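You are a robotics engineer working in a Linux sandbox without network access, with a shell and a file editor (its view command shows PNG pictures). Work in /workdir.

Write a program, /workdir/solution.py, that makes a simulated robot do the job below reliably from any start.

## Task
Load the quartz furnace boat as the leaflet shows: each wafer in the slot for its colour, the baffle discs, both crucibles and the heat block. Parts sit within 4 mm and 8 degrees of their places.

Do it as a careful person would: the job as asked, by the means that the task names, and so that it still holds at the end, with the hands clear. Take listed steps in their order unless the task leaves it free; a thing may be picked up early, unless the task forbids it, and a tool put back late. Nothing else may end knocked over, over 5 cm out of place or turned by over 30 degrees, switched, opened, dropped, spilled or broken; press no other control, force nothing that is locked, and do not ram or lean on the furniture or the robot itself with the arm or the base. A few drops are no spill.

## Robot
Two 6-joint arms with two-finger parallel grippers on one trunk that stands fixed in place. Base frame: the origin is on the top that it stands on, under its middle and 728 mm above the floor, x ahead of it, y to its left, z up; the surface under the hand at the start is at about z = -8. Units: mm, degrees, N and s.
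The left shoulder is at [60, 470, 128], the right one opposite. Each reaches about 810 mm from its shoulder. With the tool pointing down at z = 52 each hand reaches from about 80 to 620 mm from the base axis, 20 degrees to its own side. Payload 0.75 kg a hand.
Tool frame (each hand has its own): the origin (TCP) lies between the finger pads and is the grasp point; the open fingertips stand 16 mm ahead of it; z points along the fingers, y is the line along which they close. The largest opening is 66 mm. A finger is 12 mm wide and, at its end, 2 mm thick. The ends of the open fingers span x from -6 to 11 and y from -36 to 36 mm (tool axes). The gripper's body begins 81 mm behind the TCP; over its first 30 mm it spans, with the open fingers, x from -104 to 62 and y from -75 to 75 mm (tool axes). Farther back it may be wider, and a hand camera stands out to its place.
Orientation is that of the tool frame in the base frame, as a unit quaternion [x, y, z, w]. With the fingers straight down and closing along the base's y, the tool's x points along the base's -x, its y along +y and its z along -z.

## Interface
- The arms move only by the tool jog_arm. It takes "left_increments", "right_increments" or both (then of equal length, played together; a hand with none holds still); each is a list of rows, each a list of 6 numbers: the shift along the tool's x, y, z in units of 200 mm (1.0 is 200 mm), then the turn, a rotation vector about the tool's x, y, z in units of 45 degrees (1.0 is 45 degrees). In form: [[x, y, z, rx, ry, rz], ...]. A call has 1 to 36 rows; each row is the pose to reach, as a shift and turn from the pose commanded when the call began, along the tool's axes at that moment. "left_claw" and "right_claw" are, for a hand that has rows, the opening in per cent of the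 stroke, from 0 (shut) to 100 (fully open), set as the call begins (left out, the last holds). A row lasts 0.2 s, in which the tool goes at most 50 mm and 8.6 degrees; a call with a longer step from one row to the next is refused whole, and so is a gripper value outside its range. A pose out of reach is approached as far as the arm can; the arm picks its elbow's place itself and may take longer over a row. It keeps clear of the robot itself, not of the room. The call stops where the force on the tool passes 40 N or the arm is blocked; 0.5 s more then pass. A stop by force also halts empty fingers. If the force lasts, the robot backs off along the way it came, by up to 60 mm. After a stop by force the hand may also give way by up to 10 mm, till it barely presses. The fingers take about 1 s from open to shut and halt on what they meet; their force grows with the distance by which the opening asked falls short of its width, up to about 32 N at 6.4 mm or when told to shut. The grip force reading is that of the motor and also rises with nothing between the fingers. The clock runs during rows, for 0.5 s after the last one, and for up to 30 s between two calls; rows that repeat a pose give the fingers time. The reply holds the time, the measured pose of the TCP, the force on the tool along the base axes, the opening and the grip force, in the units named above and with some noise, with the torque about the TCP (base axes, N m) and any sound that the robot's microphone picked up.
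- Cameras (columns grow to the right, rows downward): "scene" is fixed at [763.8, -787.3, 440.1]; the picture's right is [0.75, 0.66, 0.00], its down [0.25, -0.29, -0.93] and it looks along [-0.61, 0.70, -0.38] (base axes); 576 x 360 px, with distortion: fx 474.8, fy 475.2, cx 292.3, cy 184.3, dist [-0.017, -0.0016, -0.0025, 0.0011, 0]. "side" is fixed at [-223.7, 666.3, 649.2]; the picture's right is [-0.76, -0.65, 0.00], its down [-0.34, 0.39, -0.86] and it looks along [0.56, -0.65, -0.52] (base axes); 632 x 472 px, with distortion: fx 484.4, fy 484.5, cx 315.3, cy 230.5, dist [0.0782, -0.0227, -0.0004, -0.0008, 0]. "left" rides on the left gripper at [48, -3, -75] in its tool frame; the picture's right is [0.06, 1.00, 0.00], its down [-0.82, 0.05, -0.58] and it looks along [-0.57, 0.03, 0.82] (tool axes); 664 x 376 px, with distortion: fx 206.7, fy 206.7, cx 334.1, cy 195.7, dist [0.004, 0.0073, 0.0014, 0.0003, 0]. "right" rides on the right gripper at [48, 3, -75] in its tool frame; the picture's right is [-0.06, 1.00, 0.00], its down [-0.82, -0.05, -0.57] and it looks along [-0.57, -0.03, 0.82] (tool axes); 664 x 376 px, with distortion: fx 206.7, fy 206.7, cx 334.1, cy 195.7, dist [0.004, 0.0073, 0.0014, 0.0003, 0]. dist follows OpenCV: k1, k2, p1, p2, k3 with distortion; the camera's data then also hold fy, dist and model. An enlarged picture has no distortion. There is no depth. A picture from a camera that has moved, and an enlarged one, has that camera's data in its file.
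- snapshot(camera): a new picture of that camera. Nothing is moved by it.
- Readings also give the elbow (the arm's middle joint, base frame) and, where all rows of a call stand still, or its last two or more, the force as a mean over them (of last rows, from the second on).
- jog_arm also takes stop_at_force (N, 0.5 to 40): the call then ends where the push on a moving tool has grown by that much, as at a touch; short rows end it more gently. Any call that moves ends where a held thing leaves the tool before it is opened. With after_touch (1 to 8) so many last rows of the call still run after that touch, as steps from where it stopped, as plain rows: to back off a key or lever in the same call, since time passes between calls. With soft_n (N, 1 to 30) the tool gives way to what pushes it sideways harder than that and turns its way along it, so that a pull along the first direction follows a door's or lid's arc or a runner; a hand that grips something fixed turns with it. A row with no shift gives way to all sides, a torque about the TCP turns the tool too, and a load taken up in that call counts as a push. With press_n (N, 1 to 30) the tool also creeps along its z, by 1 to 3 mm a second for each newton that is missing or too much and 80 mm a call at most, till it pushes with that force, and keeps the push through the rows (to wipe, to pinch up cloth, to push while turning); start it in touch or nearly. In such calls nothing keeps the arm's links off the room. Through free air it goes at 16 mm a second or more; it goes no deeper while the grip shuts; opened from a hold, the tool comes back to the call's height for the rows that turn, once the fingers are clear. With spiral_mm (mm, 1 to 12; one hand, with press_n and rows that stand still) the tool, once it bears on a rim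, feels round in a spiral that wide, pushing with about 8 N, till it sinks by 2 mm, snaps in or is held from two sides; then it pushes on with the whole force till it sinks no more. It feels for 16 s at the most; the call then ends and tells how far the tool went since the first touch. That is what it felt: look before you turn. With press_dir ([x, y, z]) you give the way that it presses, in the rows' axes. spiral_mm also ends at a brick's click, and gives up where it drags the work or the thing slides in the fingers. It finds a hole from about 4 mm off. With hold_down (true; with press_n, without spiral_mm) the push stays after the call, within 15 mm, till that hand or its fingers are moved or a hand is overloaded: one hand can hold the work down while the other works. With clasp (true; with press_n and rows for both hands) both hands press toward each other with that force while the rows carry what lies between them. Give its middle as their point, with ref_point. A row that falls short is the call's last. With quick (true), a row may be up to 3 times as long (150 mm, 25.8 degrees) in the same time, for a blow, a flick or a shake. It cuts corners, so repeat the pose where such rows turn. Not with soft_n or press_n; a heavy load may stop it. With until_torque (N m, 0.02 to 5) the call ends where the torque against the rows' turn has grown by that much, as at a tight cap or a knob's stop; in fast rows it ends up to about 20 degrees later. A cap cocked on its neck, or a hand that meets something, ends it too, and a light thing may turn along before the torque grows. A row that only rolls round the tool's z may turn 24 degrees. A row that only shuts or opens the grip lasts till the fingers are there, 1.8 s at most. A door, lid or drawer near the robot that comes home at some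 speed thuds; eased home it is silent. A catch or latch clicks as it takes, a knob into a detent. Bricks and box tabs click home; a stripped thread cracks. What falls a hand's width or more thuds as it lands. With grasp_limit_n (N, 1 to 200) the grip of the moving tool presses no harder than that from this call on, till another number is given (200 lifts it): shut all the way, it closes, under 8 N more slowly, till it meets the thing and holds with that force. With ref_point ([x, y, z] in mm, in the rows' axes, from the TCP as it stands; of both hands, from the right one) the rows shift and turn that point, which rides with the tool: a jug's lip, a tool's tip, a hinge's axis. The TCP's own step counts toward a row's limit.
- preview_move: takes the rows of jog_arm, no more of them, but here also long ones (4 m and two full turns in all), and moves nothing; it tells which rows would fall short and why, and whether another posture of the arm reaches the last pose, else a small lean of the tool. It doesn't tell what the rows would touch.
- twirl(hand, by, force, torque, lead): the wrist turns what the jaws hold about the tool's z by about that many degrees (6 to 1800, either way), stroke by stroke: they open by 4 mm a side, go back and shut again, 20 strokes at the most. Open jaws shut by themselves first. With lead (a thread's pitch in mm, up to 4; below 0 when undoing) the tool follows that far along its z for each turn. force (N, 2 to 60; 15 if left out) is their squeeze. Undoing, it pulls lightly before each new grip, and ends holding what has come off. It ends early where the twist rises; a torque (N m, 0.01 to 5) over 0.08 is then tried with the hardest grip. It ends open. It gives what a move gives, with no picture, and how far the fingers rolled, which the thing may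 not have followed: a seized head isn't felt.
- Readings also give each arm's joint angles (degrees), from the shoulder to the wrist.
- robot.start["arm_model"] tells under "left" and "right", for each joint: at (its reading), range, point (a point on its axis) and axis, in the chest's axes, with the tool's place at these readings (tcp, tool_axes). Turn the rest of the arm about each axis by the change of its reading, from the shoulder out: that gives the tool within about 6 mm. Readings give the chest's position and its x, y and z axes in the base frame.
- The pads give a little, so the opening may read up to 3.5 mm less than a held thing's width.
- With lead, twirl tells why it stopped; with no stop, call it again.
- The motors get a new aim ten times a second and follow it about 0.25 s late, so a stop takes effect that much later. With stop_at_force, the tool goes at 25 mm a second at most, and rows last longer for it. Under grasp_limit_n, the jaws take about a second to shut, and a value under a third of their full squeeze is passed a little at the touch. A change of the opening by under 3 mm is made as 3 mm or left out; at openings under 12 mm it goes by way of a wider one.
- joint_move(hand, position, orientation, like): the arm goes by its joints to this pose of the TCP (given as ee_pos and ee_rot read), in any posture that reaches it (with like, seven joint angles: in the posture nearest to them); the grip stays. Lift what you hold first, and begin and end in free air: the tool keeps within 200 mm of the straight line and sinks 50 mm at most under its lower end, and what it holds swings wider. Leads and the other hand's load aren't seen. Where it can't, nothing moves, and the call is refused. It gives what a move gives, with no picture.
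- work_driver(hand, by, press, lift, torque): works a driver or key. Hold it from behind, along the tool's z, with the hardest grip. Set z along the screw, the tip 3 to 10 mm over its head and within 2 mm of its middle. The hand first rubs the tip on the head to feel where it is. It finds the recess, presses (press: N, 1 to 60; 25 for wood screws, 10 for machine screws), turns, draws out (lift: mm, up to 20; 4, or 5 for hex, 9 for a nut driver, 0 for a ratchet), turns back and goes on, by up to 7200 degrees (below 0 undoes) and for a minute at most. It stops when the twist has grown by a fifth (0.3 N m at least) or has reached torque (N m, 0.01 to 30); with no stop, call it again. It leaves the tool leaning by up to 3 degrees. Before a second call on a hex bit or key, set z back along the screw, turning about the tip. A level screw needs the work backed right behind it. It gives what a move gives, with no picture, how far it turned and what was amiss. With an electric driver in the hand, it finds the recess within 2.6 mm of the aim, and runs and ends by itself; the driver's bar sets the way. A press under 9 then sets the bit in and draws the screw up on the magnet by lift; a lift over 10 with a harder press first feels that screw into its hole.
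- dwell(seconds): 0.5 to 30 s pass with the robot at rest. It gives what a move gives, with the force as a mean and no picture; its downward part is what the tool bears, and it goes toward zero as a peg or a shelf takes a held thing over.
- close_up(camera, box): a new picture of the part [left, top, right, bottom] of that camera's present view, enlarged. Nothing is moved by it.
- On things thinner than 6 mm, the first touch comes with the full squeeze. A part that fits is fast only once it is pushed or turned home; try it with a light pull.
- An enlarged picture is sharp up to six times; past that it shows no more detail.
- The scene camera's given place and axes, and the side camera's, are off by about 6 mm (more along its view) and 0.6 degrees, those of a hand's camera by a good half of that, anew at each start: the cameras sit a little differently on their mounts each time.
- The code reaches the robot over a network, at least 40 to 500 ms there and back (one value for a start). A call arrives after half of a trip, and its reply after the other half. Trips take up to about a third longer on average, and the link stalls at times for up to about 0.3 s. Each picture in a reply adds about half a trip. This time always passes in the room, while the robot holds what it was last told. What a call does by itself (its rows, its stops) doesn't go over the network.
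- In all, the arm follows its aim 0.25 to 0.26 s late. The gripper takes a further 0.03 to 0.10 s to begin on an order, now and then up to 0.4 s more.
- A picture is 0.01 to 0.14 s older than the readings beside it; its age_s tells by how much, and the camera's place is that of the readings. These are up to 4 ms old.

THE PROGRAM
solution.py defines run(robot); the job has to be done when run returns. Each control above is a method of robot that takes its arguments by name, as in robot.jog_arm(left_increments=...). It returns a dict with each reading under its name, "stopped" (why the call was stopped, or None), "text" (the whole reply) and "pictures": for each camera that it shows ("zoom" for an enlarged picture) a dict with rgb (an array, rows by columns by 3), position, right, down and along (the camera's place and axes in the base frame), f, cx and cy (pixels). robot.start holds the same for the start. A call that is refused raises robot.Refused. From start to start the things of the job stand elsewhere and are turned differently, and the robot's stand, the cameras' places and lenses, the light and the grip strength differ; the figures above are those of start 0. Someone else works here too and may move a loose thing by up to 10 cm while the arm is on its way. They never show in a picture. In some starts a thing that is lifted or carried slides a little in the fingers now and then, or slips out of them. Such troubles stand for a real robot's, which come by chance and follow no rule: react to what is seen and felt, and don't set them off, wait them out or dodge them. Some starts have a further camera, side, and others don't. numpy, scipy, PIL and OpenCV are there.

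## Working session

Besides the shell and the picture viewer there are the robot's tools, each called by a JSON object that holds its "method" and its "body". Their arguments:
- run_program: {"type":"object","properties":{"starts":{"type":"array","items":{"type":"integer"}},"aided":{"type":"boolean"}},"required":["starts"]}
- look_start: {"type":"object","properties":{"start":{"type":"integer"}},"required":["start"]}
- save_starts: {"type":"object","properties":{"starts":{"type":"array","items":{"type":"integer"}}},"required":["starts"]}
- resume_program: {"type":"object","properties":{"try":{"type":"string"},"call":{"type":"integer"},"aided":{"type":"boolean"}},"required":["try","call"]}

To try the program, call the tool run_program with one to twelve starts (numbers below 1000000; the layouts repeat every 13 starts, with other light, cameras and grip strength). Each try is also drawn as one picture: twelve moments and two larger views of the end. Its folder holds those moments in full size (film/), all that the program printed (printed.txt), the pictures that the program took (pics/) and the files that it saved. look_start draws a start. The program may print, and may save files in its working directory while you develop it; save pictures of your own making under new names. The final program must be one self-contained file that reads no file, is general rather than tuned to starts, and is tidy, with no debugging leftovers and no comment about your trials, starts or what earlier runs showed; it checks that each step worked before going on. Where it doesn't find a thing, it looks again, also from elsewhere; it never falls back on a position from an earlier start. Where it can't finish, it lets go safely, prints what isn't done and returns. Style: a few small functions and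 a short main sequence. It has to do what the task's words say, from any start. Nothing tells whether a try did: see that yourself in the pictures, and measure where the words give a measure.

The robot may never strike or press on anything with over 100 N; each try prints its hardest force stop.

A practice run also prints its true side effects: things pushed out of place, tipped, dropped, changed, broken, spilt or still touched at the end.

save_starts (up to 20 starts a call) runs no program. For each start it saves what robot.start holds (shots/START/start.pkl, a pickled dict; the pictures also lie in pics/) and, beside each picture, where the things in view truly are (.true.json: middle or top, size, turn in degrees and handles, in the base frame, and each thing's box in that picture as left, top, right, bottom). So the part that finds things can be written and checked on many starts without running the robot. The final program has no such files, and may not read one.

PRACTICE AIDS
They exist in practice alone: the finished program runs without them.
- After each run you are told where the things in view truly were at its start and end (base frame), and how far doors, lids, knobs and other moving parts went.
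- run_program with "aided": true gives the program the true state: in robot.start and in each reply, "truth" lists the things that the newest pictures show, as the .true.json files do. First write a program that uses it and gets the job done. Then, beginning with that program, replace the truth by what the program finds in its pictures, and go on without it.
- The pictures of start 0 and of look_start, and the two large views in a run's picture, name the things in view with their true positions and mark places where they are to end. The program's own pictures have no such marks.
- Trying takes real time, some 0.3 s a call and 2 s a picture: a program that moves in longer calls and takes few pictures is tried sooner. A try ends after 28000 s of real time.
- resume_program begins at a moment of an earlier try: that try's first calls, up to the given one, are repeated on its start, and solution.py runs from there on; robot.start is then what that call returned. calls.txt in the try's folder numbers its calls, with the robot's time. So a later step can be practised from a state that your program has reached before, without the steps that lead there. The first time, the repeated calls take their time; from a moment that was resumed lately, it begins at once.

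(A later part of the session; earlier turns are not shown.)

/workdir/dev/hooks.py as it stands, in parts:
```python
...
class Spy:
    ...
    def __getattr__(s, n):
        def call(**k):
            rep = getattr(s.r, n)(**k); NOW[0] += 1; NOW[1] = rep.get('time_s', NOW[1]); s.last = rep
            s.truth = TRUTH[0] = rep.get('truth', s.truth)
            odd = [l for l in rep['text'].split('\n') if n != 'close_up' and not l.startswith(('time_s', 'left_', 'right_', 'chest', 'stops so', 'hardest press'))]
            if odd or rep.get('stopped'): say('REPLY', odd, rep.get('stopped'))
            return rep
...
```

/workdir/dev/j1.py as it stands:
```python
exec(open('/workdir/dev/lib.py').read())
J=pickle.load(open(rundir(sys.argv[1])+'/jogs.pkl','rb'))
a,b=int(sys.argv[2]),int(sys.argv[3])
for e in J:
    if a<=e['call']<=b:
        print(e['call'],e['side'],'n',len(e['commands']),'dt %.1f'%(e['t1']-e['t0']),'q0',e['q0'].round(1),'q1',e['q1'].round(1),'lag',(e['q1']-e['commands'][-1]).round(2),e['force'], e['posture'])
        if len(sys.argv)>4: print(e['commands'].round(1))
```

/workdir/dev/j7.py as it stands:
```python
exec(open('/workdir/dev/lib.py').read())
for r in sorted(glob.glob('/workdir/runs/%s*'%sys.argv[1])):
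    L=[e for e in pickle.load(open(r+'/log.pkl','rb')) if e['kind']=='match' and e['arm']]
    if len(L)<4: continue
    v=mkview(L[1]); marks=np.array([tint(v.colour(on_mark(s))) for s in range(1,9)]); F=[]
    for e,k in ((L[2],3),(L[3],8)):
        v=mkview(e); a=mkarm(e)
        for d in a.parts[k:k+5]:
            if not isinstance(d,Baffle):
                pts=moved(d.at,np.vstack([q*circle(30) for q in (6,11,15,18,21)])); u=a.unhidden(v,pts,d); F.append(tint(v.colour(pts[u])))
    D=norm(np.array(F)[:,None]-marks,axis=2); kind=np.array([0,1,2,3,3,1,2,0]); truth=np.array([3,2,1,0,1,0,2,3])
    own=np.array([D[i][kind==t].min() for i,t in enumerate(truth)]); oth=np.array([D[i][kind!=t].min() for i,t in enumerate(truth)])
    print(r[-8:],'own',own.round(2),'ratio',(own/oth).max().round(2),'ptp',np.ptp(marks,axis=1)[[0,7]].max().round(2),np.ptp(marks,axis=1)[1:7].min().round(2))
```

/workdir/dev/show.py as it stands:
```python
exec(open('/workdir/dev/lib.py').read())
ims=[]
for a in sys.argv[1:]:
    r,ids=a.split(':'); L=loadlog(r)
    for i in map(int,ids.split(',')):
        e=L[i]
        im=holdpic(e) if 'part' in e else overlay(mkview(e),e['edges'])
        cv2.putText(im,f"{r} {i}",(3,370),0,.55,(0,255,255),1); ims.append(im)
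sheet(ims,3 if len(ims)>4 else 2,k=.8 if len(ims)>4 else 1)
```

```bash
cd /workdir && cat >> dev/j7.py <<'E'
    if r[-3:] in ('103','106'): print(np.array(F).T,'\n',marks.T)
    C=np.array([[ (D[i][kind==k]**2).mean() for k in range(4)] for i in range(8)])
    costs=sorted((C[np.arange(8),list(p)].sum(),p) for p in set(itertools.permutations(truth)))
    print('    best %.2f second %.2f'%(costs[0][0],costs[1][0]),np.array(costs[1][1]),costs[0][1]==tuple(truth))
E
python3 dev/j7.py '01[45]' | grep -v own; python3 dev/show.py 014_start103:3,4,5 014_start106:3,4,5
```

```text
    best 0.17 second 0.33 [3 2 0 0 1 1 2 3] True
    best 0.23 second 0.41 [3 2 0 0 1 1 2 3] True
[[1.39 0.72 1.07 1.01 1.04 1.   0.59 1.45]
 [1.07 0.89 0.85 1.01 0.74 0.99 0.86 1.11]
 [0.54 1.38 1.08 0.98 1.21 1.01 1.56 0.43]] 
 [[0.98 1.1  0.55 1.48 1.47 1.1  0.59 0.98]
 [1.   0.58 0.85 1.14 1.13 0.61 0.86 0.99]
 [1.02 1.31 1.6  0.38 0.4  1.29 1.55 1.03]]
    best 0.25 second 0.41 [3 2 0 0 1 1 2 3] True
    best 0.20 second 0.40 [3 2 1 0 0 1 2 3] True
    best 0.20 second 0.33 [3 2 0 0 1 1 2 3] True
[[1.38 0.71 1.06 1.01 1.05 1.01 0.59 1.44]
 [1.05 0.89 0.87 1.01 0.81 0.99 0.85 1.09]
 [0.58 1.4  1.07 0.98 1.14 1.01 1.56 0.47]] 
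 [[0.98 1.07 0.7  1.27 1.26 1.06 0.69 0.98]
 [0.99 0.68 0.88 1.13 1.14 0.7  0.88 0.99]
 [1.03 1.25 1.42 0.6  0.6  1.23 1.42 1.03]]
    best 0.20 second 0.30 [3 2 0 0 1 1 2 3] True
    best 0.17 second 0.32 [3 2 0 0 1 1 2 3] True
    best 0.18 second 0.36 [3 2 0 0 1 1 2 3] True
    best 0.15 second 0.36 [3 2 0 0 1 1 2 3] True
    best 0.18 second 0.35 [3 2 1 0 0 1 2 3] True
    best 0.17 second 0.35 [3 2 1 0 0 1 2 3] True
    best 0.14 second 0.30 [3 2 0 0 1 1 2 3] True
    best 0.15 second 0.37 [3 2 0 0 1 1 2 3] True
    best 0.13 second 0.29 [3 2 0 0 1 1 2 3] True
    best 0.16 second 0.35 [3 2 0 0 1 1 2 3] True
    best 0.26 second 0.44 [3 2 0 0 1 1 2 3] True
    best 0.22 second 0.41 [3 2 0 0 1 1 2 3] True
    best 0.21 second 0.35 [3 2 0 0 1 1 2 3] True
    best 0.18 second 0.35 [3 2 1 0 0 1 2 3] True
    best 0.18 second 0.36 [3 2 0 0 1 1 2 3] True
```

View /workdir/dev/a.png

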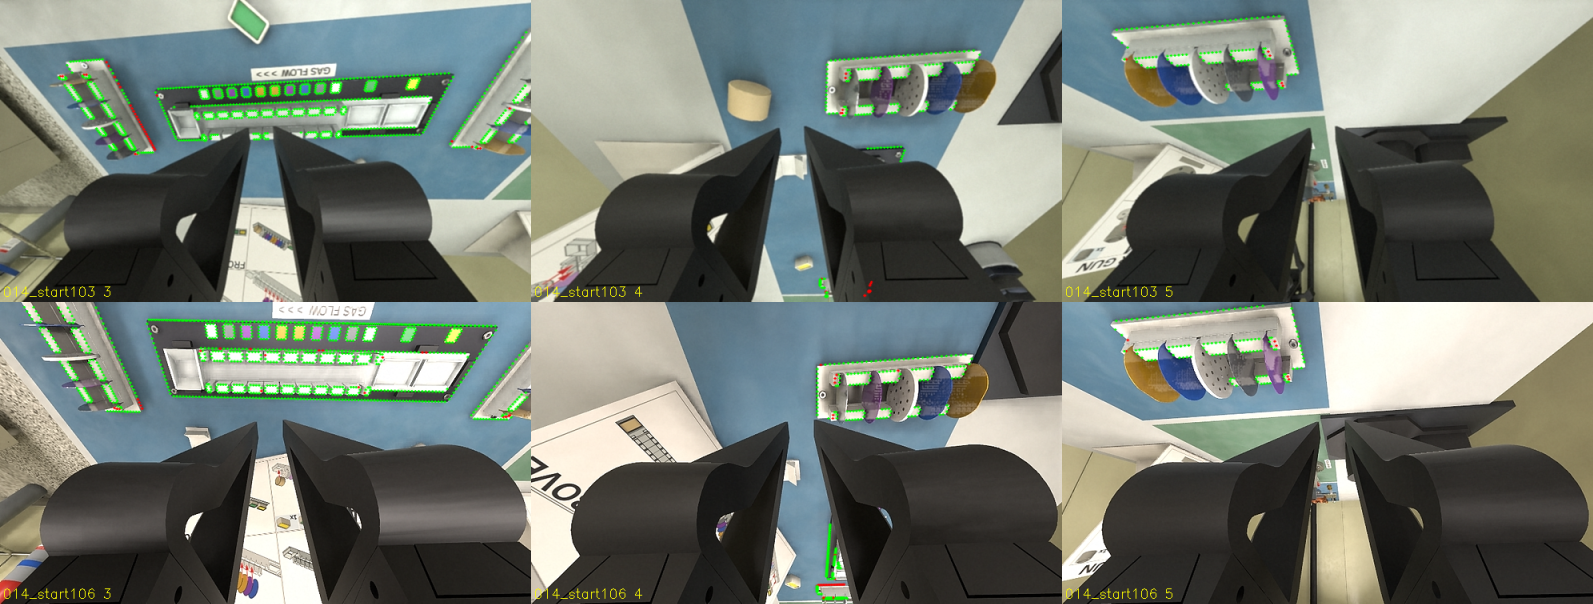

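{"method": "run_program", "body": {"starts": [113,115,117,119,121,122,123,124,125,127,129,131], "aided": true}}

```text
start 113: the program ran to its end; ended at 287 s after 162 calls; force stops 0; side effects: none; picture: runs/017_start113/film.png
truly, at the start (base frame, mm): coated wafer middle [232.0, 129.0, 26.0], turned -4.0 degrees; dummy wafer middle [261.0, 127.0, 26.0], turned -4.0 degrees; baffle disc middle [291.0, 125.0, 26.0], turned -4.0 degrees; coated wafer middle [321.0, 123.0, 26.0], turned -4.0 degrees; coated wafer middle [351.0, 121.0, 26.0], turned -4.0 degrees; coated wafer middle [192.0, -480.0, 26.0], turned -4.0 degrees; coated wafer middle [222.0, -482.0, 26.0], turned -4.0 degrees; baffle disc middle [252.0, -484.0, 26.0], turned -4.0 degrees; coated wafer middle [282.0, -486.0, 26.0], turned -4.0 degrees; dummy wafer middle [312.0, -488.0, 26.0], turned -4.0 degrees; sulfur crucible middle [154.0, -167.0, 2.0], turned 109.0 degrees; oxide crucible middle [351.0, -253.0, 2.0], turned 133.0 degrees; heat block middle [395.0, -338.0, 15.0], turned -119.0 degrees; quartz boat middle [287.0, -180.0, 14.0], turned -94.0 degrees; furnace boat leaflet middle [617.0, -156.0, 124.0], turned -96.0 degrees; eroded target middle [282.0, 366.0, 19.0], turned -94.0 degrees
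truly, at the end (base frame, mm): coated wafer middle [281.0, -272.0, 32.0], turned -94.0 degrees; dummy wafer middle [261.0, 127.0, 26.0], turned -4.0 degrees; baffle disc middle [291.0, 125.0, 26.0], turned -4.0 degrees; coated wafer middle [282.0, -250.0, 32.0], turned -94.0 degrees; coated wafer middle [283.0, -228.0, 32.0], turned -94.0 degrees; coated wafer middle [192.0, -480.0, 26.0], turned -4.0 degrees; coated wafer middle [222.0, -482.0, 26.0], turned -4.0 degrees; baffle disc middle [252.0, -484.0, 26.0], turned -4.0 degrees; coated wafer middle [282.0, -486.0, 26.0], turned -4.0 degrees; dummy wafer middle [312.0, -488.0, 26.0], turned -4.0 degrees; sulfur crucible middle [154.0, -167.0, 2.0], turned 109.0 degrees; oxide crucible middle [351.0, -253.0, 2.0], turned 133.0 degrees; heat block middle [395.0, -338.0, 15.0], turned -119.0 degrees; ground shield middle [303.0, 535.0, 46.0], turned -94.0 degrees; eroded target middle [282.0, 366.0, 19.0], turned -94.0 degrees; quartz boat middle [287.0, -180.0, 14.0], turned -94.0 degrees
coated wafer of slot 3: it is not in the fingers
coated wafer of slot 6: the right arm falls short
coated wafer of slot 6: the right arm falls short
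coated wafer of slot 6: the right arm falls short
coated wafer of slot 6: the right arm falls short
coated wafer of slot 6: the right arm falls short
Stopped, as the coated wafer of slot 6 cannot be loaded. Not loaded: oxide crucible, sulfur crucible, heat block, coated wafer of slot 6, coated wafer of slot 8, baffle disc of slot 1, coated wafer of slot 7, dummy wafer of slot 2, dummy wafer of slot 9, baffle disc of slot 10

start 115: the program ran to its end; ended at 174 s after 102 calls; force stops 1, the hardest at 59 N; side effects: none; picture: runs/017_start115/film.png
truly, at the start (base frame, mm): coated wafer middle [240.0, 210.0, 35.0], turned 2.0 degrees; dummy wafer middle [270.0, 211.0, 35.0], turned 2.0 degrees; baffle disc middle [300.0, 213.0, 35.0], turned 2.0 degrees; coated wafer middle [330.0, 214.0, 35.0], turned 2.0 degrees; coated wafer middle [360.0, 215.0, 35.0], turned 2.0 degrees; coated wafer middle [266.0, -399.0, 35.0], turned 2.0 degrees; coated wafer middle [296.0, -398.0, 35.0], turned 2.0 degrees; baffle disc middle [326.0, -397.0, 35.0], turned 2.0 degrees; coated wafer middle [356.0, -395.0, 35.0], turned 2.0 degrees; dummy wafer middle [386.0, -394.0, 35.0], turned 2.0 degrees; sulfur crucible middle [447.0, -159.0, 11.0], turned -47.0 degrees; oxide crucible middle [181.0, -240.0, 11.0], turned 125.0 degrees; heat block middle [433.0, -73.0, 23.0], turned 169.0 degrees; quartz boat middle [328.0, -91.0, 23.0], turned -88.0 degrees; furnace boat leaflet middle [624.0, -82.0, 132.0], turned -80.0 degrees
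truly, at the end (base frame, mm): coated wafer middle [332.0, -183.0, 41.0], turned -88.0 degrees; dummy wafer middle [270.0, 211.0, 35.0], turned 2.0 degrees; baffle disc middle [300.0, 213.0, 35.0], turned 2.0 degrees; coated wafer middle [331.0, -162.0, 40.0], turned -87.0 degrees; coated wafer middle [360.0, 215.0, 35.0], turned 2.0 degrees; coated wafer middle [266.0, -399.0, 35.0], turned 2.0 degrees; coated wafer middle [296.0, -398.0, 35.0], turned 2.0 degrees; baffle disc middle [326.0, -397.0, 35.0], turned 2.0 degrees; coated wafer middle [356.0, -395.0, 35.0], turned 2.0 degrees; dummy wafer middle [386.0, -394.0, 35.0], turned 2.0 degrees; sulfur crucible middle [447.0, -159.0, 11.0], turned -47.0 degrees; oxide crucible middle [181.0, -240.0, 11.0], turned 125.0 degrees; heat block middle [433.0, -73.0, 23.0], turned 169.0 degrees; gun chimney middle [268.0, 622.0, 95.0], turned -88.0 degrees; eroded target middle [265.0, 451.0, 28.0], turned -88.0 degrees; ground shield middle [268.0, 622.0, 55.0], turned -88.0 degrees
coated wafer of slot 5: the right arm stopped in row 6 (right hand): the force on the tool passed its limit at 59 N (the readings are from after the stop); the commanded pose is now the measured one
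coated wafer of slot 5: the right arm refuses a move: row 1 steps farther than a row can; nothing moved
coated wafer of slot 5: the right arm refuses a move: row 1 steps farther than a row can; nothing moved
coated wafer of slot 5: the right arm refuses a move: row 1 steps farther than a row can; nothing moved
coated wafer of slot 5: the right arm refuses a move: row 1 steps farther than a row can; nothing moved
Stopped, as the coated wafer of slot 5 cannot be loaded. Not loaded: oxide crucible, sulfur crucible, heat block, coated wafer of slot 6, coated wafer of slot 8, baffle disc of slot 1, coated wafer of slot 7, dummy wafer of slot 2, dummy wafer of slot 9, baffle disc of slot 10, coated wafer of slot 5
the right arm refuses a move: row 1 steps farther than a row can; nothing moved

start 117: the program ran to its end; ended at 680 s after 366 calls; force stops 0; side effects: none; picture: runs/017_start117/film.png
truly, at the start (base frame, mm): coated wafer middle [220.0, 155.0, 34.0], turned 2.0 degrees; dummy wafer middle [250.0, 156.0, 34.0], turned 2.0 degrees; baffle disc middle [280.0, 158.0, 34.0], turned 2.0 degrees; coated wafer middle [310.0, 159.0, 34.0], turned 2.0 degrees; coated wafer middle [340.0, 160.0, 34.0], turned 2.0 degrees; coated wafer middle [245.0, -454.0, 34.0], turned 2.0 degrees; coated wafer middle [274.0, -453.0, 34.0], turned 2.0 degrees; baffle disc middle [304.0, -452.0, 34.0], turned 2.0 degrees; coated wafer middle [334.0, -451.0, 34.0], turned 2.0 degrees; dummy wafer middle [364.0, -450.0, 34.0], turned 2.0 degrees; sulfur crucible middle [426.0, -138.0, 10.0], turned 95.0 degrees; oxide crucible middle [85.0, 117.0, 10.0], turned -79.0 degrees; heat block middle [214.0, -302.0, 22.0], turned 83.0 degrees; eroded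 target middle [246.0, 396.0, 27.0], turned -88.0 degrees; magnetron leaflet middle [618.0, 581.0, 132.0], turned -88.0 degrees; scrap tray middle [282.0, 753.0, 12.0], turned -88.0 degrees
truly, at the end (base frame, mm): coated wafer middle [311.0, -238.0, 40.0], turned 92.0 degrees; dummy wafer middle [306.0, -107.0, 40.0], turned -88.0 degrees; baffle disc middle [305.0, -85.0, 40.0], turned -88.0 degrees; coated wafer middle [310.0, -216.0, 40.0], turned -88.0 degrees; coated wafer middle [308.0, -173.0, 40.0], turned -88.0 degrees; coated wafer middle [309.0, -194.0, 40.0], turned 92.0 degrees; coated wafer middle [307.0, -129.0, 40.0], turned -88.0 degrees; baffle disc middle [313.0, -282.0, 40.0], turned 92.0 degrees; coated wafer middle [307.0, -150.0, 40.0], turned -88.0 degrees; dummy wafer middle [312.0, -261.0, 40.0], turned 92.0 degrees; sulfur crucible middle [301.0, 20.0, 22.0], turned -87.0 degrees; oxide crucible middle [303.0, -37.0, 22.0], turned 93.0 degrees; heat block middle [314.0, -321.0, 36.0], turned -88.0 degrees; eroded target middle [246.0, 396.0, 27.0], turned -88.0 degrees; quartz boat middle [307.0, -146.0, 22.0], turned -88.0 degrees; magnetron leaflet middle [618.0, 581.0, 132.0], turned -88.0 degrees

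start 119: the program ran to its end; ended at 708 s after 353 calls; force stops 0; side effects: none; picture: runs/017_start119/film.png
truly, at the start (base frame, mm): coated wafer middle [196.0, 229.0, 33.0], turned 0.0 degrees; dummy wafer middle [226.0, 229.0, 33.0], turned 0.0 degrees; baffle disc middle [256.0, 229.0, 33.0], turned 0.0 degrees; coated wafer middle [286.0, 229.0, 33.0], turned 0.0 degrees; coated wafer middle [316.0, 229.0, 33.0], turned 0.0 degrees; coated wafer middle [196.0, -381.0, 33.0], turned 0.0 degrees; coated wafer middle [226.0, -381.0, 33.0], turned 0.0 degrees; baffle disc middle [256.0, -381.0, 33.0], turned 0.0 degrees; coated wafer middle [286.0, -381.0, 33.0], turned 0.0 degrees; dummy wafer middle [316.0, -381.0, 33.0], turned 0.0 degrees; sulfur crucible middle [410.0, 138.0, 9.0], turned -54.0 degrees; oxide crucible middle [63.0, -82.0, 9.0], turned 90.0 degrees; heat block middle [156.0, -54.0, 21.0], turned 78.0 degrees; quartz boat middle [271.0, -76.0, 21.0], turned -90.0 degrees; furnace boat leaflet middle [538.0, -179.0, 130.0], turned -75.0 degrees
truly, at the end (base frame, mm): coated wafer middle [271.0, -79.0, 39.0], turned -90.0 degrees; dummy wafer middle [271.0, -36.0, 39.0], turned -90.0 degrees; baffle disc middle [271.0, -13.0, 39.0], turned -90.0 degrees; coated wafer middle [271.0, -58.0, 39.0], turned -89.0 degrees; coated wafer middle [271.0, -123.0, 39.0], turned -90.0 degrees; coated wafer middle [271.0, -101.0, 39.0], turned 90.0 degrees; coated wafer middle [271.0, -145.0, 39.0], turned -90.0 degrees; baffle disc middle [271.0, -211.0, 39.0], turned -90.0 degrees; coated wafer middle [271.0, -168.0, 39.0], turned -90.0 degrees; dummy wafer middle [271.0, -189.0, 39.0], turned 90.0 degrees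; sulfur crucible middle [270.0, 90.0, 21.0], turned 90.0 degrees; oxide crucible middle [270.0, 35.0, 21.0], turned -90.0 degrees; heat block middle [271.0, -251.0, 34.0], turned 90.0 degrees; eroded target middle [230.0, 469.0, 26.0], turned -90.0 degrees; gun chimney middle [240.0, 639.0, 93.0], turned -90.0 degrees; ground shield middle [240.0, 639.0, 53.0], turned -90.0 degrees

start 121: the program ran to its end; ended at 648 s after 361 calls; force stops 0; side effects: none; picture: runs/017_start121/film.png
truly, at the start (base frame, mm): coated wafer middle [201.0, 220.0, 28.0], turned 7.0 degrees; dummy wafer middle [230.0, 223.0, 28.0], turned 7.0 degrees; baffle disc middle [260.0, 227.0, 28.0], turned 7.0 degrees; coated wafer middle [290.0, 231.0, 28.0], turned 7.0 degrees; coated wafer middle [320.0, 235.0, 28.0], turned 7.0 degrees; coated wafer middle [278.0, -385.0, 28.0], turned 7.0 degrees; coated wafer middle [308.0, -382.0, 28.0], turned 7.0 degrees; baffle disc middle [338.0, -378.0, 28.0], turned 7.0 degrees; coated wafer middle [367.0, -374.0, 28.0], turned 7.0 degrees; dummy wafer middle [397.0, -370.0, 28.0], turned 7.0 degrees; sulfur crucible middle [412.0, 190.0, 4.0], turned 117.0 degrees; oxide crucible middle [444.0, 49.0, 4.0], turned -86.0 degrees; heat block middle [477.0, -164.0, 16.0], turned 0.0 degrees; quartz boat middle [314.0, -73.0, 16.0], turned -83.0 degrees; furnace boat leaflet middle [659.0, -127.0, 126.0], turned -79.0 degrees
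truly, at the end (base frame, mm): coated wafer middle [326.0, -164.0, 34.0], turned -82.0 degrees; dummy wafer middle [329.0, -186.0, 34.0], turned -83.0 degrees; baffle disc middle [306.0, -11.0, 34.0], turned 98.0 degrees; coated wafer middle [323.0, -142.0, 34.0], turned -83.0 degrees; coated wafer middle [320.0, -120.0, 34.0], turned -83.0 degrees; coated wafer middle [317.0, -99.0, 34.0], turned -83.0 degrees; coated wafer middle [312.0, -55.0, 34.0], turned -83.0 degrees; baffle disc middle [331.0, -208.0, 34.0], turned -83.0 degrees; coated wafer middle [315.0, -77.0, 34.0], turned -83.0 degrees; dummy wafer middle [309.0, -33.0, 34.0], turned -83.0 degrees; sulfur crucible middle [293.0, 91.0, 16.0], turned 97.0 degrees; oxide crucible middle [300.0, 36.0, 16.0], turned -82.0 degrees; heat block middle [336.0, -247.0, 29.0], turned -83.0 degrees; eroded target middle [205.0, 462.0, 21.0], turned -83.0 degrees; gun chimney middle [193.0, 632.0, 88.0], turned -83.0 degrees; ground shield middle [193.0, 632.0, 48.0], turned -83.0 degrees

start 122: the program ran to its end; ended at 676 s after 359 calls; force stops 0; side effects: none; picture: runs/017_start122/film.png
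truly, at the start (base frame, mm): coated wafer middle [232.0, 174.0, 31.0], turned 1.0 degrees; dummy wafer middle [262.0, 174.0, 31.0], turned 1.0 degrees; baffle disc middle [292.0, 175.0, 31.0], turned 1.0 degrees; coated wafer middle [322.0, 175.0, 31.0], turned 1.0 degrees; coated wafer middle [352.0, 176.0, 31.0], turned 1.0 degrees; coated wafer middle [242.0, -436.0, 31.0], turned 1.0 degrees; coated wafer middle [272.0, -436.0, 31.0], turned 1.0 degrees; baffle disc middle [302.0, -435.0, 31.0], turned 1.0 degrees; coated wafer middle [332.0, -435.0, 31.0], turned 1.0 degrees; dummy wafer middle [362.0, -434.0, 31.0], turned 1.0 degrees; sulfur crucible middle [383.0, -148.0, 7.0], turned -15.0 degrees; oxide crucible middle [368.0, 291.0, 7.0], turned 16.0 degrees; heat block middle [572.0, -351.0, 20.0], turned 53.0 degrees; gun chimney middle [271.0, 584.0, 91.0], turned -89.0 degrees; ground shield middle [271.0, 584.0, 52.0], turned -89.0 degrees; eroded target middle [263.0, 414.0, 24.0], turned -89.0 degrees
truly, at the end (base frame, mm): coated wafer middle [314.0, -223.0, 37.0], turned -89.0 degrees; dummy wafer middle [311.0, -91.0, 37.0], turned -89.0 degrees; baffle disc middle [311.0, -69.0, 37.0], turned -89.0 degrees; coated wafer middle [313.0, -200.0, 37.0], turned -90.0 degrees; coated wafer middle [313.0, -178.0, 37.0], turned -90.0 degrees; coated wafer middle [313.0, -156.0, 37.0], turned 91.0 degrees; coated wafer middle [312.0, -112.0, 37.0], turned 91.0 degrees; baffle disc middle [314.0, -266.0, 37.0], turned -89.0 degrees; coated wafer middle [312.0, -135.0, 37.0], turned 91.0 degrees; dummy wafer middle [314.0, -245.0, 37.0], turned -89.0 degrees; sulfur crucible middle [309.0, 36.0, 19.0], turned 90.0 degrees; oxide crucible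 middle [310.0, -20.0, 19.0], turned 91.0 degrees; heat block middle [315.0, -306.0, 32.0], turned -89.0 degrees; gun chimney middle [271.0, 584.0, 91.0], turned -89.0 degrees; ground shield middle [271.0, 584.0, 52.0], turned -89.0 degrees; eroded target middle [263.0, 414.0, 24.0], turned -89.0 degrees

start 123: the program ran to its end; ended at 621 s after 367 calls; force stops 0; side effects: none; picture: runs/017_start123/film.png
truly, at the start (base frame, mm): coated wafer middle [220.0, 174.0, 29.0], turned 3.0 degrees; dummy wafer middle [250.0, 175.0, 29.0], turned 3.0 degrees; baffle disc middle [280.0, 176.0, 29.0], turned 3.0 degrees; coated wafer middle [310.0, 178.0, 29.0], turned 3.0 degrees; coated wafer middle [340.0, 179.0, 29.0], turned 3.0 degrees; coated wafer middle [249.0, -436.0, 29.0], turned 3.0 degrees; coated wafer middle [279.0, -434.0, 29.0], turned 3.0 degrees; baffle disc middle [309.0, -433.0, 29.0], turned 3.0 degrees; coated wafer middle [339.0, -431.0, 29.0], turned 3.0 degrees; dummy wafer middle [369.0, -430.0, 29.0], turned 3.0 degrees; sulfur crucible middle [375.0, -131.0, 5.0], turned -25.0 degrees; oxide crucible middle [98.0, -100.0, 5.0], turned 67.0 degrees; heat block middle [160.0, -182.0, 18.0], turned -63.0 degrees; quartz boat middle [309.0, -127.0, 17.0], turned -87.0 degrees; furnace boat leaflet middle [645.0, -137.0, 127.0], turned -93.0 degrees
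truly, at the end (base frame, mm): coated wafer middle [309.0, -131.0, 35.0], turned -88.0 degrees; dummy wafer middle [307.0, -87.0, 35.0], turned -88.0 degrees; baffle disc middle [306.0, -66.0, 35.0], turned -88.0 degrees; coated wafer middle [313.0, -197.0, 35.0], turned -88.0 degrees; coated wafer middle [310.0, -153.0, 35.0], turned -87.0 degrees; coated wafer middle [312.0, -175.0, 35.0], turned 93.0 degrees; coated wafer middle [308.0, -110.0, 35.0], turned -87.0 degrees; baffle disc middle [316.0, -263.0, 35.0], turned -87.0 degrees; coated wafer middle [314.0, -219.0, 35.0], turned 93.0 degrees; dummy wafer middle [315.0, -241.0, 35.0], turned 92.0 degrees; sulfur crucible middle [302.0, 39.0, 17.0], turned -87.0 degrees; oxide crucible middle [303.0, -18.0, 17.0], turned 93.0 degrees; heat block middle [317.0, -302.0, 30.0], turned -87.0 degrees; gun chimney middle [246.0, 585.0, 89.0], turned -87.0 degrees; ground shield middle [246.0, 585.0, 49.0], turned -87.0 degrees; eroded target middle [244.0, 415.0, 22.0], turned -87.0 degrees

start 124: the program ran to its end; ended at 771 s after 403 calls; force stops 0; side effects: none; picture: runs/017_start124/film.png
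truly, at the start (base frame, mm): coated wafer middle [245.0, 166.0, 26.0], turned -3.0 degrees; dummy wafer middle [275.0, 165.0, 26.0], turned -3.0 degrees; baffle disc middle [305.0, 163.0, 26.0], turned -3.0 degrees; coated wafer middle [335.0, 162.0, 26.0], turned -3.0 degrees; coated wafer middle [365.0, 160.0, 26.0], turned -3.0 degrees; coated wafer middle [213.0, -443.0, 26.0], turned -3.0 degrees; coated wafer middle [243.0, -444.0, 26.0], turned -3.0 degrees; baffle disc middle [272.0, -446.0, 26.0], turned -3.0 degrees; coated wafer middle [302.0, -448.0, 26.0], turned -3.0 degrees; dummy wafer middle [332.0, -449.0, 26.0], turned -3.0 degrees; sulfur crucible middle [435.0, -236.0, 2.0], turned 118.0 degrees; oxide crucible middle [126.0, -223.0, 2.0], turned 83.0 degrees; heat block middle [363.0, -269.0, 15.0], turned -39.0 degrees; quartz boat middle [304.0, -142.0, 14.0], turned -93.0 degrees; furnace boat leaflet middle [603.0, -222.0, 124.0], turned -90.0 degrees
truly, at the end (base frame, mm): coated wafer middle [299.0, -234.0, 32.0], turned -93.0 degrees; dummy wafer middle [305.0, -103.0, 32.0], turned -93.0 degrees; baffle disc middle [307.0, -81.0, 32.0], turned -93.0 degrees; coated wafer middle [300.0, -213.0, 32.0], turned -93.0 degrees; coated wafer middle [301.0, -190.0, 32.0], turned -93.0 degrees; coated wafer middle [302.0, -168.0, 32.0], turned 87.0 degrees; coated wafer middle [304.0, -125.0, 32.0], turned 87.0 degrees; baffle disc middle [296.0, -278.0, 32.0], turned -93.0 degrees; coated wafer middle [303.0, -146.0, 32.0], turned -93.0 degrees; dummy wafer middle [297.0, -256.0, 32.0], turned -93.0 degrees; sulfur crucible middle [312.0, 23.0, 14.0], turned 87.0 degrees; oxide crucible middle [309.0, -33.0, 14.0], turned 87.0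 degrees; heat block middle [294.0, -317.0, 27.0], turned -93.0 degrees; gun chimney middle [312.0, 573.0, 86.0], turned -93.0 degrees; ground shield middle [312.0, 573.0, 46.0], turned -93.0 degrees; eroded target middle [293.0, 404.0, 19.0], turned -93.0 degrees
coated wafer of slot 3: it is not in the fingers

start 125: the program ran to its end; ended at 692 s after 399 calls; force stops 0; side effects: none; picture: runs/017_start125/film.png
truly, at the start (base frame, mm): coated wafer middle [238.0, 156.0, 33.0], turned -3.0 degrees; dummy wafer middle [268.0, 155.0, 33.0], turned -3.0 degrees; baffle disc middle [298.0, 153.0, 33.0], turned -3.0 degrees; coated wafer middle [328.0, 152.0, 33.0], turned -3.0 degrees; coated wafer middle [358.0, 151.0, 33.0], turned -3.0 degrees; coated wafer middle [210.0, -453.0, 33.0], turned -3.0 degrees; coated wafer middle [240.0, -455.0, 33.0], turned -3.0 degrees; baffle disc middle [270.0, -456.0, 33.0], turned -3.0 degrees; coated wafer middle [300.0, -457.0, 33.0], turned -3.0 degrees; dummy wafer middle [330.0, -459.0, 33.0], turned -3.0 degrees; sulfur crucible middle [373.0, -185.0, 9.0], turned -125.0 degrees; oxide crucible middle [209.0, -239.0, 9.0], turned -93.0 degrees; heat block middle [445.0, -542.0, 22.0], turned -102.0 degrees; gun chimney middle [302.0, 564.0, 93.0], turned -93.0 degrees; ground shield middle [302.0, 564.0, 54.0], turned -93.0 degrees; eroded target middle [284.0, 394.0, 26.0], turned -93.0 degrees
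truly, at the end (base frame, mm): coated wafer middle [295.0, -244.0, 39.0], turned -93.0 degrees; dummy wafer middle [301.0, -112.0, 39.0], turned -93.0 degrees; baffle disc middle [302.0, -91.0, 39.0], turned -93.0 degrees; coated wafer middle [296.0, -222.0, 39.0], turned -93.0 degrees; coated wafer middle [297.0, -201.0, 39.0], turned -93.0 degrees; coated wafer middle [298.0, -178.0, 39.0], turned 87.0 degrees; coated wafer middle [300.0, -134.0, 39.0], turned 87.0 degrees; baffle disc middle [292.0, -288.0, 39.0], turned -93.0 degrees; coated wafer middle [299.0, -156.0, 39.0], turned 87.0 degrees; dummy wafer middle [294.0, -266.0, 39.0], turned -92.0 degrees; sulfur crucible middle [307.0, 14.0, 21.0], turned -93.0 degrees; oxide crucible middle [304.0, -43.0, 21.0], turned -93.0 degrees; heat block middle [291.0, -328.0, 34.0], turned -93.0 degrees; gun chimney middle [302.0, 564.0, 93.0], turned -93.0 degrees; ground shield middle [302.0, 564.0, 54.0], turned -93.0 degrees; eroded target middle [284.0, 394.0, 26.0], turned -93.0 degrees
coated wafer of slot 3: it is not in the fingers

start 127: the program ran to its end; ended at 724 s after 348 calls; force stops 0; side effects: none; picture: runs/017_start127/film.png
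truly, at the start (base frame, mm): coated wafer middle [219.0, 115.0, 28.0], turned 3.0 degrees; dummy wafer middle [249.0, 117.0, 28.0], turned 3.0 degrees; baffle disc middle [279.0, 119.0, 28.0], turned 3.0 degrees; coated wafer middle [309.0, 120.0, 28.0], turned 3.0 degrees; coated wafer middle [339.0, 122.0, 28.0], turned 3.0 degrees; coated wafer middle [252.0, -494.0, 28.0], turned 3.0 degrees; coated wafer middle [282.0, -492.0, 28.0], turned 3.0 degrees; baffle disc middle [312.0, -491.0, 28.0], turned 3.0 degrees; coated wafer middle [342.0, -489.0, 28.0], turned 3.0 degrees; dummy wafer middle [372.0, -487.0, 28.0], turned 3.0 degrees; sulfur crucible middle [154.0, 61.0, 4.0], turned 41.0 degrees; oxide crucible middle [441.0, 201.0, 4.0], turned 41.0 degrees; heat block middle [466.0, -194.0, 16.0], turned -66.0 degrees; quartz boat middle [310.0, -185.0, 16.0], turned -87.0 degrees; furnace boat leaflet middle [648.0, -171.0, 125.0], turned -92.0 degrees; eroded target middle [241.0, 357.0, 21.0], turned -87.0 degrees
truly, at the end (base frame, mm): coated wafer middle [311.0, -189.0, 34.0], turned 93.0 degrees; dummy wafer middle [309.0, -145.0, 34.0], turned 93.0 degrees; baffle disc middle [308.0, -122.0, 34.0], turned 93.0 degrees; coated wafer middle [315.0, -255.0, 34.0], turned 93.0 degrees; coated wafer middle [312.0, -211.0, 34.0], turned -87.0 degrees; coated wafer middle [313.0, -233.0, 34.0], turned -87.0 degrees; coated wafer middle [310.0, -166.0, 34.0], turned 93.0 degrees; baffle disc middle [318.0, -320.0, 34.0], turned 93.0 degrees; coated wafer middle [316.0, -276.0, 34.0], turned -87.0 degrees; dummy wafer middle [317.0, -299.0, 34.0], turned -87.0 degrees; sulfur crucible middle [302.0, -18.0, 16.0], turned 93.0 degrees; oxide crucible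 middle [306.0, -75.0, 16.0], turned -87.0 degrees; heat block middle [320.0, -360.0, 29.0], turned 93.0 degrees; eroded target middle [241.0, 357.0, 21.0], turned -87.0 degrees; quartz boat middle [311.0, -185.0, 16.0], turned -87.0 degrees; magnetron leaflet middle [611.0, 547.0, 125.0], turned -87.0 degrees
coated wafer of slot 3: it is not in the fingers

start 129: the program ran to its end; ended at 656 s after 369 calls; force stops 0; side effects: none; picture: runs/017_start129/film.png
truly, at the start (base frame, mm): coated wafer middle [254.0, 187.0, 29.0], turned 1.0 degrees; dummy wafer middle [284.0, 187.0, 29.0], turned 1.0 degrees; baffle disc middle [314.0, 188.0, 29.0], turned 1.0 degrees; coated wafer middle [344.0, 188.0, 29.0], turned 1.0 degrees; coated wafer middle [374.0, 189.0, 29.0], turned 1.0 degrees; coated wafer middle [266.0, -423.0, 29.0], turned 1.0 degrees; coated wafer middle [296.0, -423.0, 29.0], turned 1.0 degrees; baffle disc middle [326.0, -422.0, 29.0], turned 1.0 degrees; coated wafer middle [356.0, -422.0, 29.0], turned 1.0 degrees; dummy wafer middle [386.0, -421.0, 29.0], turned 1.0 degrees; sulfur crucible middle [447.0, 23.0, 5.0], turned 35.0 degrees; oxide crucible middle [212.0, -173.0, 5.0], turned 53.0 degrees; heat block middle [499.0, -417.0, 17.0], turned 72.0 degrees; gun chimney middle [292.0, 597.0, 89.0], turned -89.0 degrees; eroded target middle [285.0, 427.0, 22.0], turned -89.0 degrees; ground shield middle [292.0, 597.0, 49.0], turned -89.0 degrees
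truly, at the end (base frame, mm): coated wafer middle [337.0, -209.0, 35.0], turned -89.0 degrees; dummy wafer middle [335.0, -77.0, 35.0], turned -88.0 degrees; baffle disc middle [334.0, -55.0, 35.0], turned -89.0 degrees; coated wafer middle [337.0, -187.0, 35.0], turned -89.0 degrees; coated wafer middle [336.0, -165.0, 35.0], turned -89.0 degrees; coated wafer middle [336.0, -143.0, 35.0], turned -89.0 degrees; coated wafer middle [335.0, -99.0, 35.0], turned -89.0 degrees; baffle disc middle [338.0, -253.0, 35.0], turned 91.0 degrees; coated wafer middle [336.0, -121.0, 35.0], turned 91.0 degrees; dummy wafer middle [338.0, -231.0, 35.0], turned -89.0 degrees; sulfur crucible middle [332.0, 49.0, 17.0], turned 91.0 degrees; oxide crucible middle [333.0, -7.0, 17.0], turned 91.0 degrees; heat block middle [339.0, -293.0, 30.0], turned -89.0 degrees; gun chimney middle [292.0, 597.0, 89.0], turned -89.0 degrees; eroded target middle [285.0, 427.0, 22.0], turned -89.0 degrees; ground shield middle [292.0, 597.0, 49.0], turned -89.0 degrees

start 131: the program ran to its end; ended at 653 s after 381 calls; force stops 0; side effects: none; picture: runs/017_start131/film.png
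truly, at the start (base frame, mm): coated wafer middle [216.0, 108.0, 26.0], turned 0.0 degrees; dummy wafer middle [246.0, 108.0, 26.0], turned 0.0 degrees; baffle disc middle [276.0, 108.0, 26.0], turned 0.0 degrees; coated wafer middle [306.0, 108.0, 26.0], turned 0.0 degrees; coated wafer middle [336.0, 108.0, 26.0], turned 0.0 degrees; coated wafer middle [216.0, -502.0, 26.0], turned 0.0 degrees; coated wafer middle [246.0, -502.0, 26.0], turned 0.0 degrees; baffle disc middle [276.0, -502.0, 26.0], turned 0.0 degrees; coated wafer middle [306.0, -502.0, 26.0], turned 0.0 degrees; dummy wafer middle [336.0, -502.0, 26.0], turned 0.0 degrees; sulfur crucible middle [359.0, -197.0, 2.0], turned 2.0 degrees; oxide crucible middle [138.0, 17.0, 2.0], turned 45.0 degrees; heat block middle [490.0, -379.0, 14.0], turned -29.0 degrees; gun chimney middle [261.0, 518.0, 86.0], turned -90.0 degrees; ground shield middle [261.0, 518.0, 46.0], turned -90.0 degrees; eroded target middle [251.0, 348.0, 19.0], turned -90.0 degrees
truly, at the end (base frame, mm): coated wafer middle [291.0, -201.0, 32.0], turned -90.0 degrees; dummy wafer middle [291.0, -157.0, 32.0], turned 90.0 degrees; baffle disc middle [291.0, -135.0, 32.0], turned -90.0 degrees; coated wafer middle [291.0, -267.0, 32.0], turned 90.0 degrees; coated wafer middle [291.0, -245.0, 32.0], turned 90.0 degrees; coated wafer middle [291.0, -223.0, 32.0], turned -90.0 degrees; coated wafer middle [291.0, -179.0, 32.0], turned -90.0 degrees; baffle disc middle [291.0, -333.0, 32.0], turned 90.0 degrees; coated wafer middle [291.0, -288.0, 32.0], turned -90.0 degrees; dummy wafer middle [291.0, -311.0, 32.0], turned 90.0 degrees; sulfur crucible middle [292.0, -30.0, 14.0], turned 89.0 degrees; oxide crucible middle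 [291.0, -87.0, 14.0], turned 89.0 degrees; heat block middle [291.0, -372.0, 27.0], turned -90.0 degrees; gun chimney middle [261.0, 518.0, 86.0], turned -90.0 degrees; ground shield middle [261.0, 518.0, 46.0], turned -90.0 degrees; eroded target middle [251.0, 348.0, 19.0], turned -90.0 degrees
coated wafer of slot 3: it is not in the fingers
```

```bash
cd /workdir && for s in 113 124 125 127 131; do grep -B5 -m1 TROUBLE runs/017_start$s/dev.txt | grep -v match| cut -c1-140; done; for s in runs/017*; do echo -n "$s "; grep "squeeze right 1.0" $s/dev.txt | awk '{print $8}' | sort -n | sed -n '1p;2p;3p;20p;$p' | tr '\n' ' '; grep -m1 "squeeze right 1.0" $s/dev.txt | awk '{print $7}'; done; grep -A1 REPLY runs/017_start113/dev.txt | cut -c1-330 | grep -v "joints allow a turn about the tool's z of: \[[-0-9., ]*\]\"\] None" | grep REPLY | head -5
```

```text
[37 79s] REPLY ["right joints allow a turn about the tool's z of: [190.0, -160.0]"] None
[37 79s] opening 0.0 miss [-0.38 -0.14  0.87 -0.03  0.02 -0.18]
[37 79s] squeeze right 1.0 27.5 25.7 1.07
[38 80s] REPLY ["right joints allow a turn about the tool's z of: [190.0, -160.0]"] None
[39 82s] REPLY ["right joints allow a turn about the tool's z of: [190.0, -160.0]"] None
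[39 82s] TROUBLE coated wafer of slot 3 it is not in the fingers
[43 102s] squeeze right 1.0 29.1 26.0 1.12
[44 104s] REPLY ["right joints allow a turn about the tool's z of: [120.0, -220.0]"] None
[45 107s] REPLY ["right joints allow a turn about the tool's z of: [120.0, -220.0]"] None
[45 107s] hold#16 [-0.  0.  0.  0. -0. -0.] true-est None
[45 107s] TROUBLE coated wafer of slot 3 it is not in the fingers
[47 88s] REPLY ["right joints allow a turn about the tool's z of: [190.0, -150.0]"] None
[47 88s] opening 0.0 miss [-0.57 -0.52 -2.34 -0.27  0.07 -0.16]
[47 88s] squeeze right 1.0 27.2 25.1 1.08
[48 89s] REPLY ["right joints allow a turn about the tool's z of: [190.0, -150.0]"] None
[49 91s] REPLY ["right joints allow a turn about the tool's z of: [190.0, -150.0]"] None
[49 91s] TROUBLE coated wafer of slot 3 it is not in the fingers
[37 86s] squeeze right 1.0 29.4 26.1 1.13
[38 88s] REPLY ["right joints allow a turn about the tool's z of: [90.0, -250.0]"] None
[38 88s] squeeze right 1.0 28.9 26.1 1.11
[39 89s] REPLY ["right joints allow a turn about the tool's z of: [90.0, -250.0]"] None
[40 92s] REPLY ["right joints allow a turn about the tool's z of: [90.0, -250.0]"] None
[40 92s] TROUBLE coated wafer of slot 3 it is not in the fingers
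[37 75s] REPLY ["right joints allow a turn about the tool's z of: [90.0, -250.0]"] None
[37 75s] opening 0.0 miss [ 0.65  0.41 -0.29 -0.29 -0.3  -0.23]
[37 75s] squeeze right 1.0 28.2 26.1 1.08
[38 76s] REPLY ["right joints allow a turn about the tool's z of: [90.0, -250.0]"] None
[39 78s] REPLY ["right joints allow a turn about the tool's z of: [90.0, -250.0]"] None
[39 78s] TROUBLE coated wafer of slot 3 it is not in the fingers
runs/017_start113 1.07 1.19 1.19 1.24 25.7
runs/017_start115 1.28 1.28 1.29 1.35 19.9
runs/017_start117 1.13 1.13 1.14 1.19 1.21 25.9
runs/017_start119 1.16 1.16 1.16 1.18 1.20 26.2
runs/017_start121 1.16 1.16 1.17 1.18 1.21 23.8
runs/017_start122 1.19 1.20 1.20 1.21 1.24 25.4
runs/017_start123 1.24 1.25 1.25 1.27 1.29 22.9
runs/017_start124 1.12 1.13 1.13 1.19 1.21 26.0
runs/017_start125 1.08 1.17 1.18 1.19 1.22 25.1
runs/017_start127 1.11 1.13 1.16 1.18 1.20 26.1
runs/017_start129 1.32 1.32 1.32 1.34 1.37 18.3
runs/017_start131 1.08 1.15 1.16 1.18 1.21 26.1
```

```bash
cd /workdir && sed -i "s/'left_', 'right_', 'chest',/'left_', 'right_', 'chest', 'right joints allow', 'left joints allow',/" dev/hooks.py; grep -v "REPLY" runs/017_start115/dev.txt | tail -16 | cut -c1-170; python3 dev/j1.py 017_start115 92 104 | cut -c1-165;  grep -v "REPLY" runs/017_start113/dev.txt | grep -B3 -m2 "falls short" | cut -c1-170
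```

```text
[83 149s] match#35 fit 0.96 n 529 innov [-0.06 -0.06  0.21 -0.07 -0.   -0.  ] maha 0.5 hand [   0.17 -137.45  122.59] cpu 0.2
[83 149s] match#36 fit 0.88 n 114 innov [ 1.61  0.04 -0.84 -0.03 -0.5  -0.  ] maha 1.0 hand  cpu 0.0
[83 149s] SEATED coated wafer of slot 4 (array([ 0.03, -0.15, -0.25,  0.41, -0.  ,  0.28]), np.True_)
[83 149s] PART coated wafer of slot 5 [ 45.1 304.8  35.1]
[83 149s] plan coated wafer of slot 5 right [ 90. -60.   0.] [0. 0. 0.]
[87 161s] match#37 fit 0.94 n 146 innov [-0.81 -0.2  -0.32  0.07  0.   -0.18] maha 0.7 hand [ 46.4  272.33  51.36] cpu 0.1
[92 165s] match#38 fit 0.92 n 146 innov [ 0.57  0.26  0.25 -0.02  0.13  0.01] maha 0.5 hand [ 45.82 272.59  53.39] cpu 0.1
[93 167s] TROUBLE coated wafer of slot 5 the right arm stopped in row 6 (right hand): the force on the tool passed its limit at 59 N (the readings are from after the stop
[93 167s] plan coated wafer of slot 5 right [ 90. -60.   0.] [0. 0. 0.]
[94 169s] TROUBLE coated wafer of slot 5 the right arm refuses a move: row 1 steps farther than a row can; nothing moved
[94 169s] plan coated wafer of slot 5 right [ 90. -60.   0.] [0. 0. 0.]
[95 170s] TROUBLE coated wafer of slot 5 the right arm refuses a move: row 1 steps farther than a row can; nothing moved
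[95 170s] plan coated wafer of slot 5 right [ 90. -60.   0.] [0. 0. 0.]
[96 172s] TROUBLE coated wafer of slot 5 the right arm refuses a move: row 1 steps farther than a row can; nothing moved
[96 172s] plan coated wafer of slot 5 right [ 90. -60.   0.] [0. 0. 0.]
[97 174s] TROUBLE coated wafer of slot 5 the right arm refuses a move: row 1 steps farther than a row can; nothing moved
93 right n 7 dt 1.8 q0 [ 58.2  53.4  55.3  60.5  32.2 -78.7] q1 [ 58.5  58.3  48.3  56.7  34.5 -73.2] lag [-1.36 -2.39  5.49  2.4   1.27 -2.85] [0.5, -3.6, 7.5] [58.
94 right n 1 dt 1.8 q0 [ 58.5  58.3  48.3  56.7  34.5 -73.2] q1 [ 58.6  57.9  49.2  57.   33.7 -73.8] lag [ 0.17 -0.41  0.83  0.28 -0.87 -0.61] [1.2, -2.2, 4.9] [58.
95 right n 7 dt 0.0 q0 [ 58.6  57.9  49.2  57.   33.7 -73.8] q1 [ 58.6  57.9  49.2  57.   33.7 -73.8] lag [  0.17   8.81   6.54  11.69  -7.13 -14.87] [1.2, -2.2, 4.9
95 right n 1 dt 1.8 q0 [ 58.6  57.9  49.2  57.   33.7 -73.8] q1 [ 58.6  57.9  49.2  57.   33.7 -73.8] lag [ 0.17 -0.41  0.83  0.28 -0.87 -0.61] [1.9, -1.9, 2.7] [58.
96 right n 7 dt 0.0 q0 [ 58.6  57.9  49.2  57.   33.7 -73.8] q1 [ 58.6  57.9  49.2  57.   33.7 -73.8] lag [  0.17   8.81   6.54  11.69  -7.13 -14.87] [1.9, -1.9, 2.7
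96 right n 1 dt 1.8 q0 [ 58.6  57.9  49.2  57.   33.7 -73.8] q1 [ 58.6  57.9  49.2  57.   33.7 -73.8] lag [ 0.17 -0.41  0.83  0.28 -0.87 -0.61] [1.6, -1.8, 4.2] [58.
97 right n 7 dt 0.0 q0 [ 58.6  57.9  49.2  57.   33.7 -73.8] q1 [ 58.6  57.9  49.2  57.   33.7 -73.8] lag [  0.17   8.81   6.54  11.69  -7.13 -14.87] [1.6, -1.8, 4.2
97 right n 1 dt 1.8 q0 [ 58.6  57.9  49.2  57.   33.7 -73.8] q1 [ 58.6  57.9  49.2  57.   33.7 -73.8] lag [ 0.17 -0.41  0.83  0.28 -0.87 -0.61] [1.6, -1.1, 3.4] [58.
98 right n 7 dt 0.0 q0 [ 58.6  57.9  49.2  57.   33.7 -73.8] q1 [ 58.6  57.9  49.2  57.   33.7 -73.8] lag [  0.17   8.81   6.54  11.69  -7.13 -14.87] [1.6, -1.1, 3.4
98 right n 7 dt 0.0 q0 [ 58.6  57.9  49.2  57.   33.7 -73.8] q1 [ 58.6  57.9  49.2  57.   33.7 -73.8] lag [  0.17   8.81   6.54  11.69  -7.13 -14.87] [1.6, -1.1, 3.4
[120 233s] match#56 fit 0.97 n 135 innov [ 0.09  0.25 -0.42 -0.06 -0.09  0.03] maha 0.6 hand [ -73.75 -275.31   62.88] cpu 0.1
[122 235s] match#57 fit 0.97 n 131 innov [ 0.2   0.   -0.18  0.    0.    0.01] maha 0.3 hand [ -75.68 -278.16   60.03] cpu 0.1
[124 236s] match#58 fit 0.97 n 125 innov [ 0.08 -0.15  0.14  0.03 -0.02  0.03] maha 0.3 hand [ -76.38 -282.49   57.62] cpu 0.1
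[125 237s] TROUBLE coated wafer of slot 6 the right arm falls short
--
[130 244s] match#59 fit 0.96 n 135 innov [-0.29  0.01 -0.04 -0.   -0.08 -0.02] maha 0.3 hand [ -73.17 -276.39   61.93] cpu 0.1
[132 245s] match#60 fit 0.97 n 131 innov [ 0.19  0.16  0.13 -0.02  0.05 -0.01] maha 0.3 hand [ -75.08 -278.66   59.94] cpu 0.1
[134 247s] match#61 fit 0.96 n 125 innov [-0.08 -0.15 -0.12  0.03 -0.04  0.03] maha 0.3 hand [ -75.22 -283.48   56.27] cpu 0.1
[135 248s] TROUBLE coated wafer of slot 6 the right arm falls short
```

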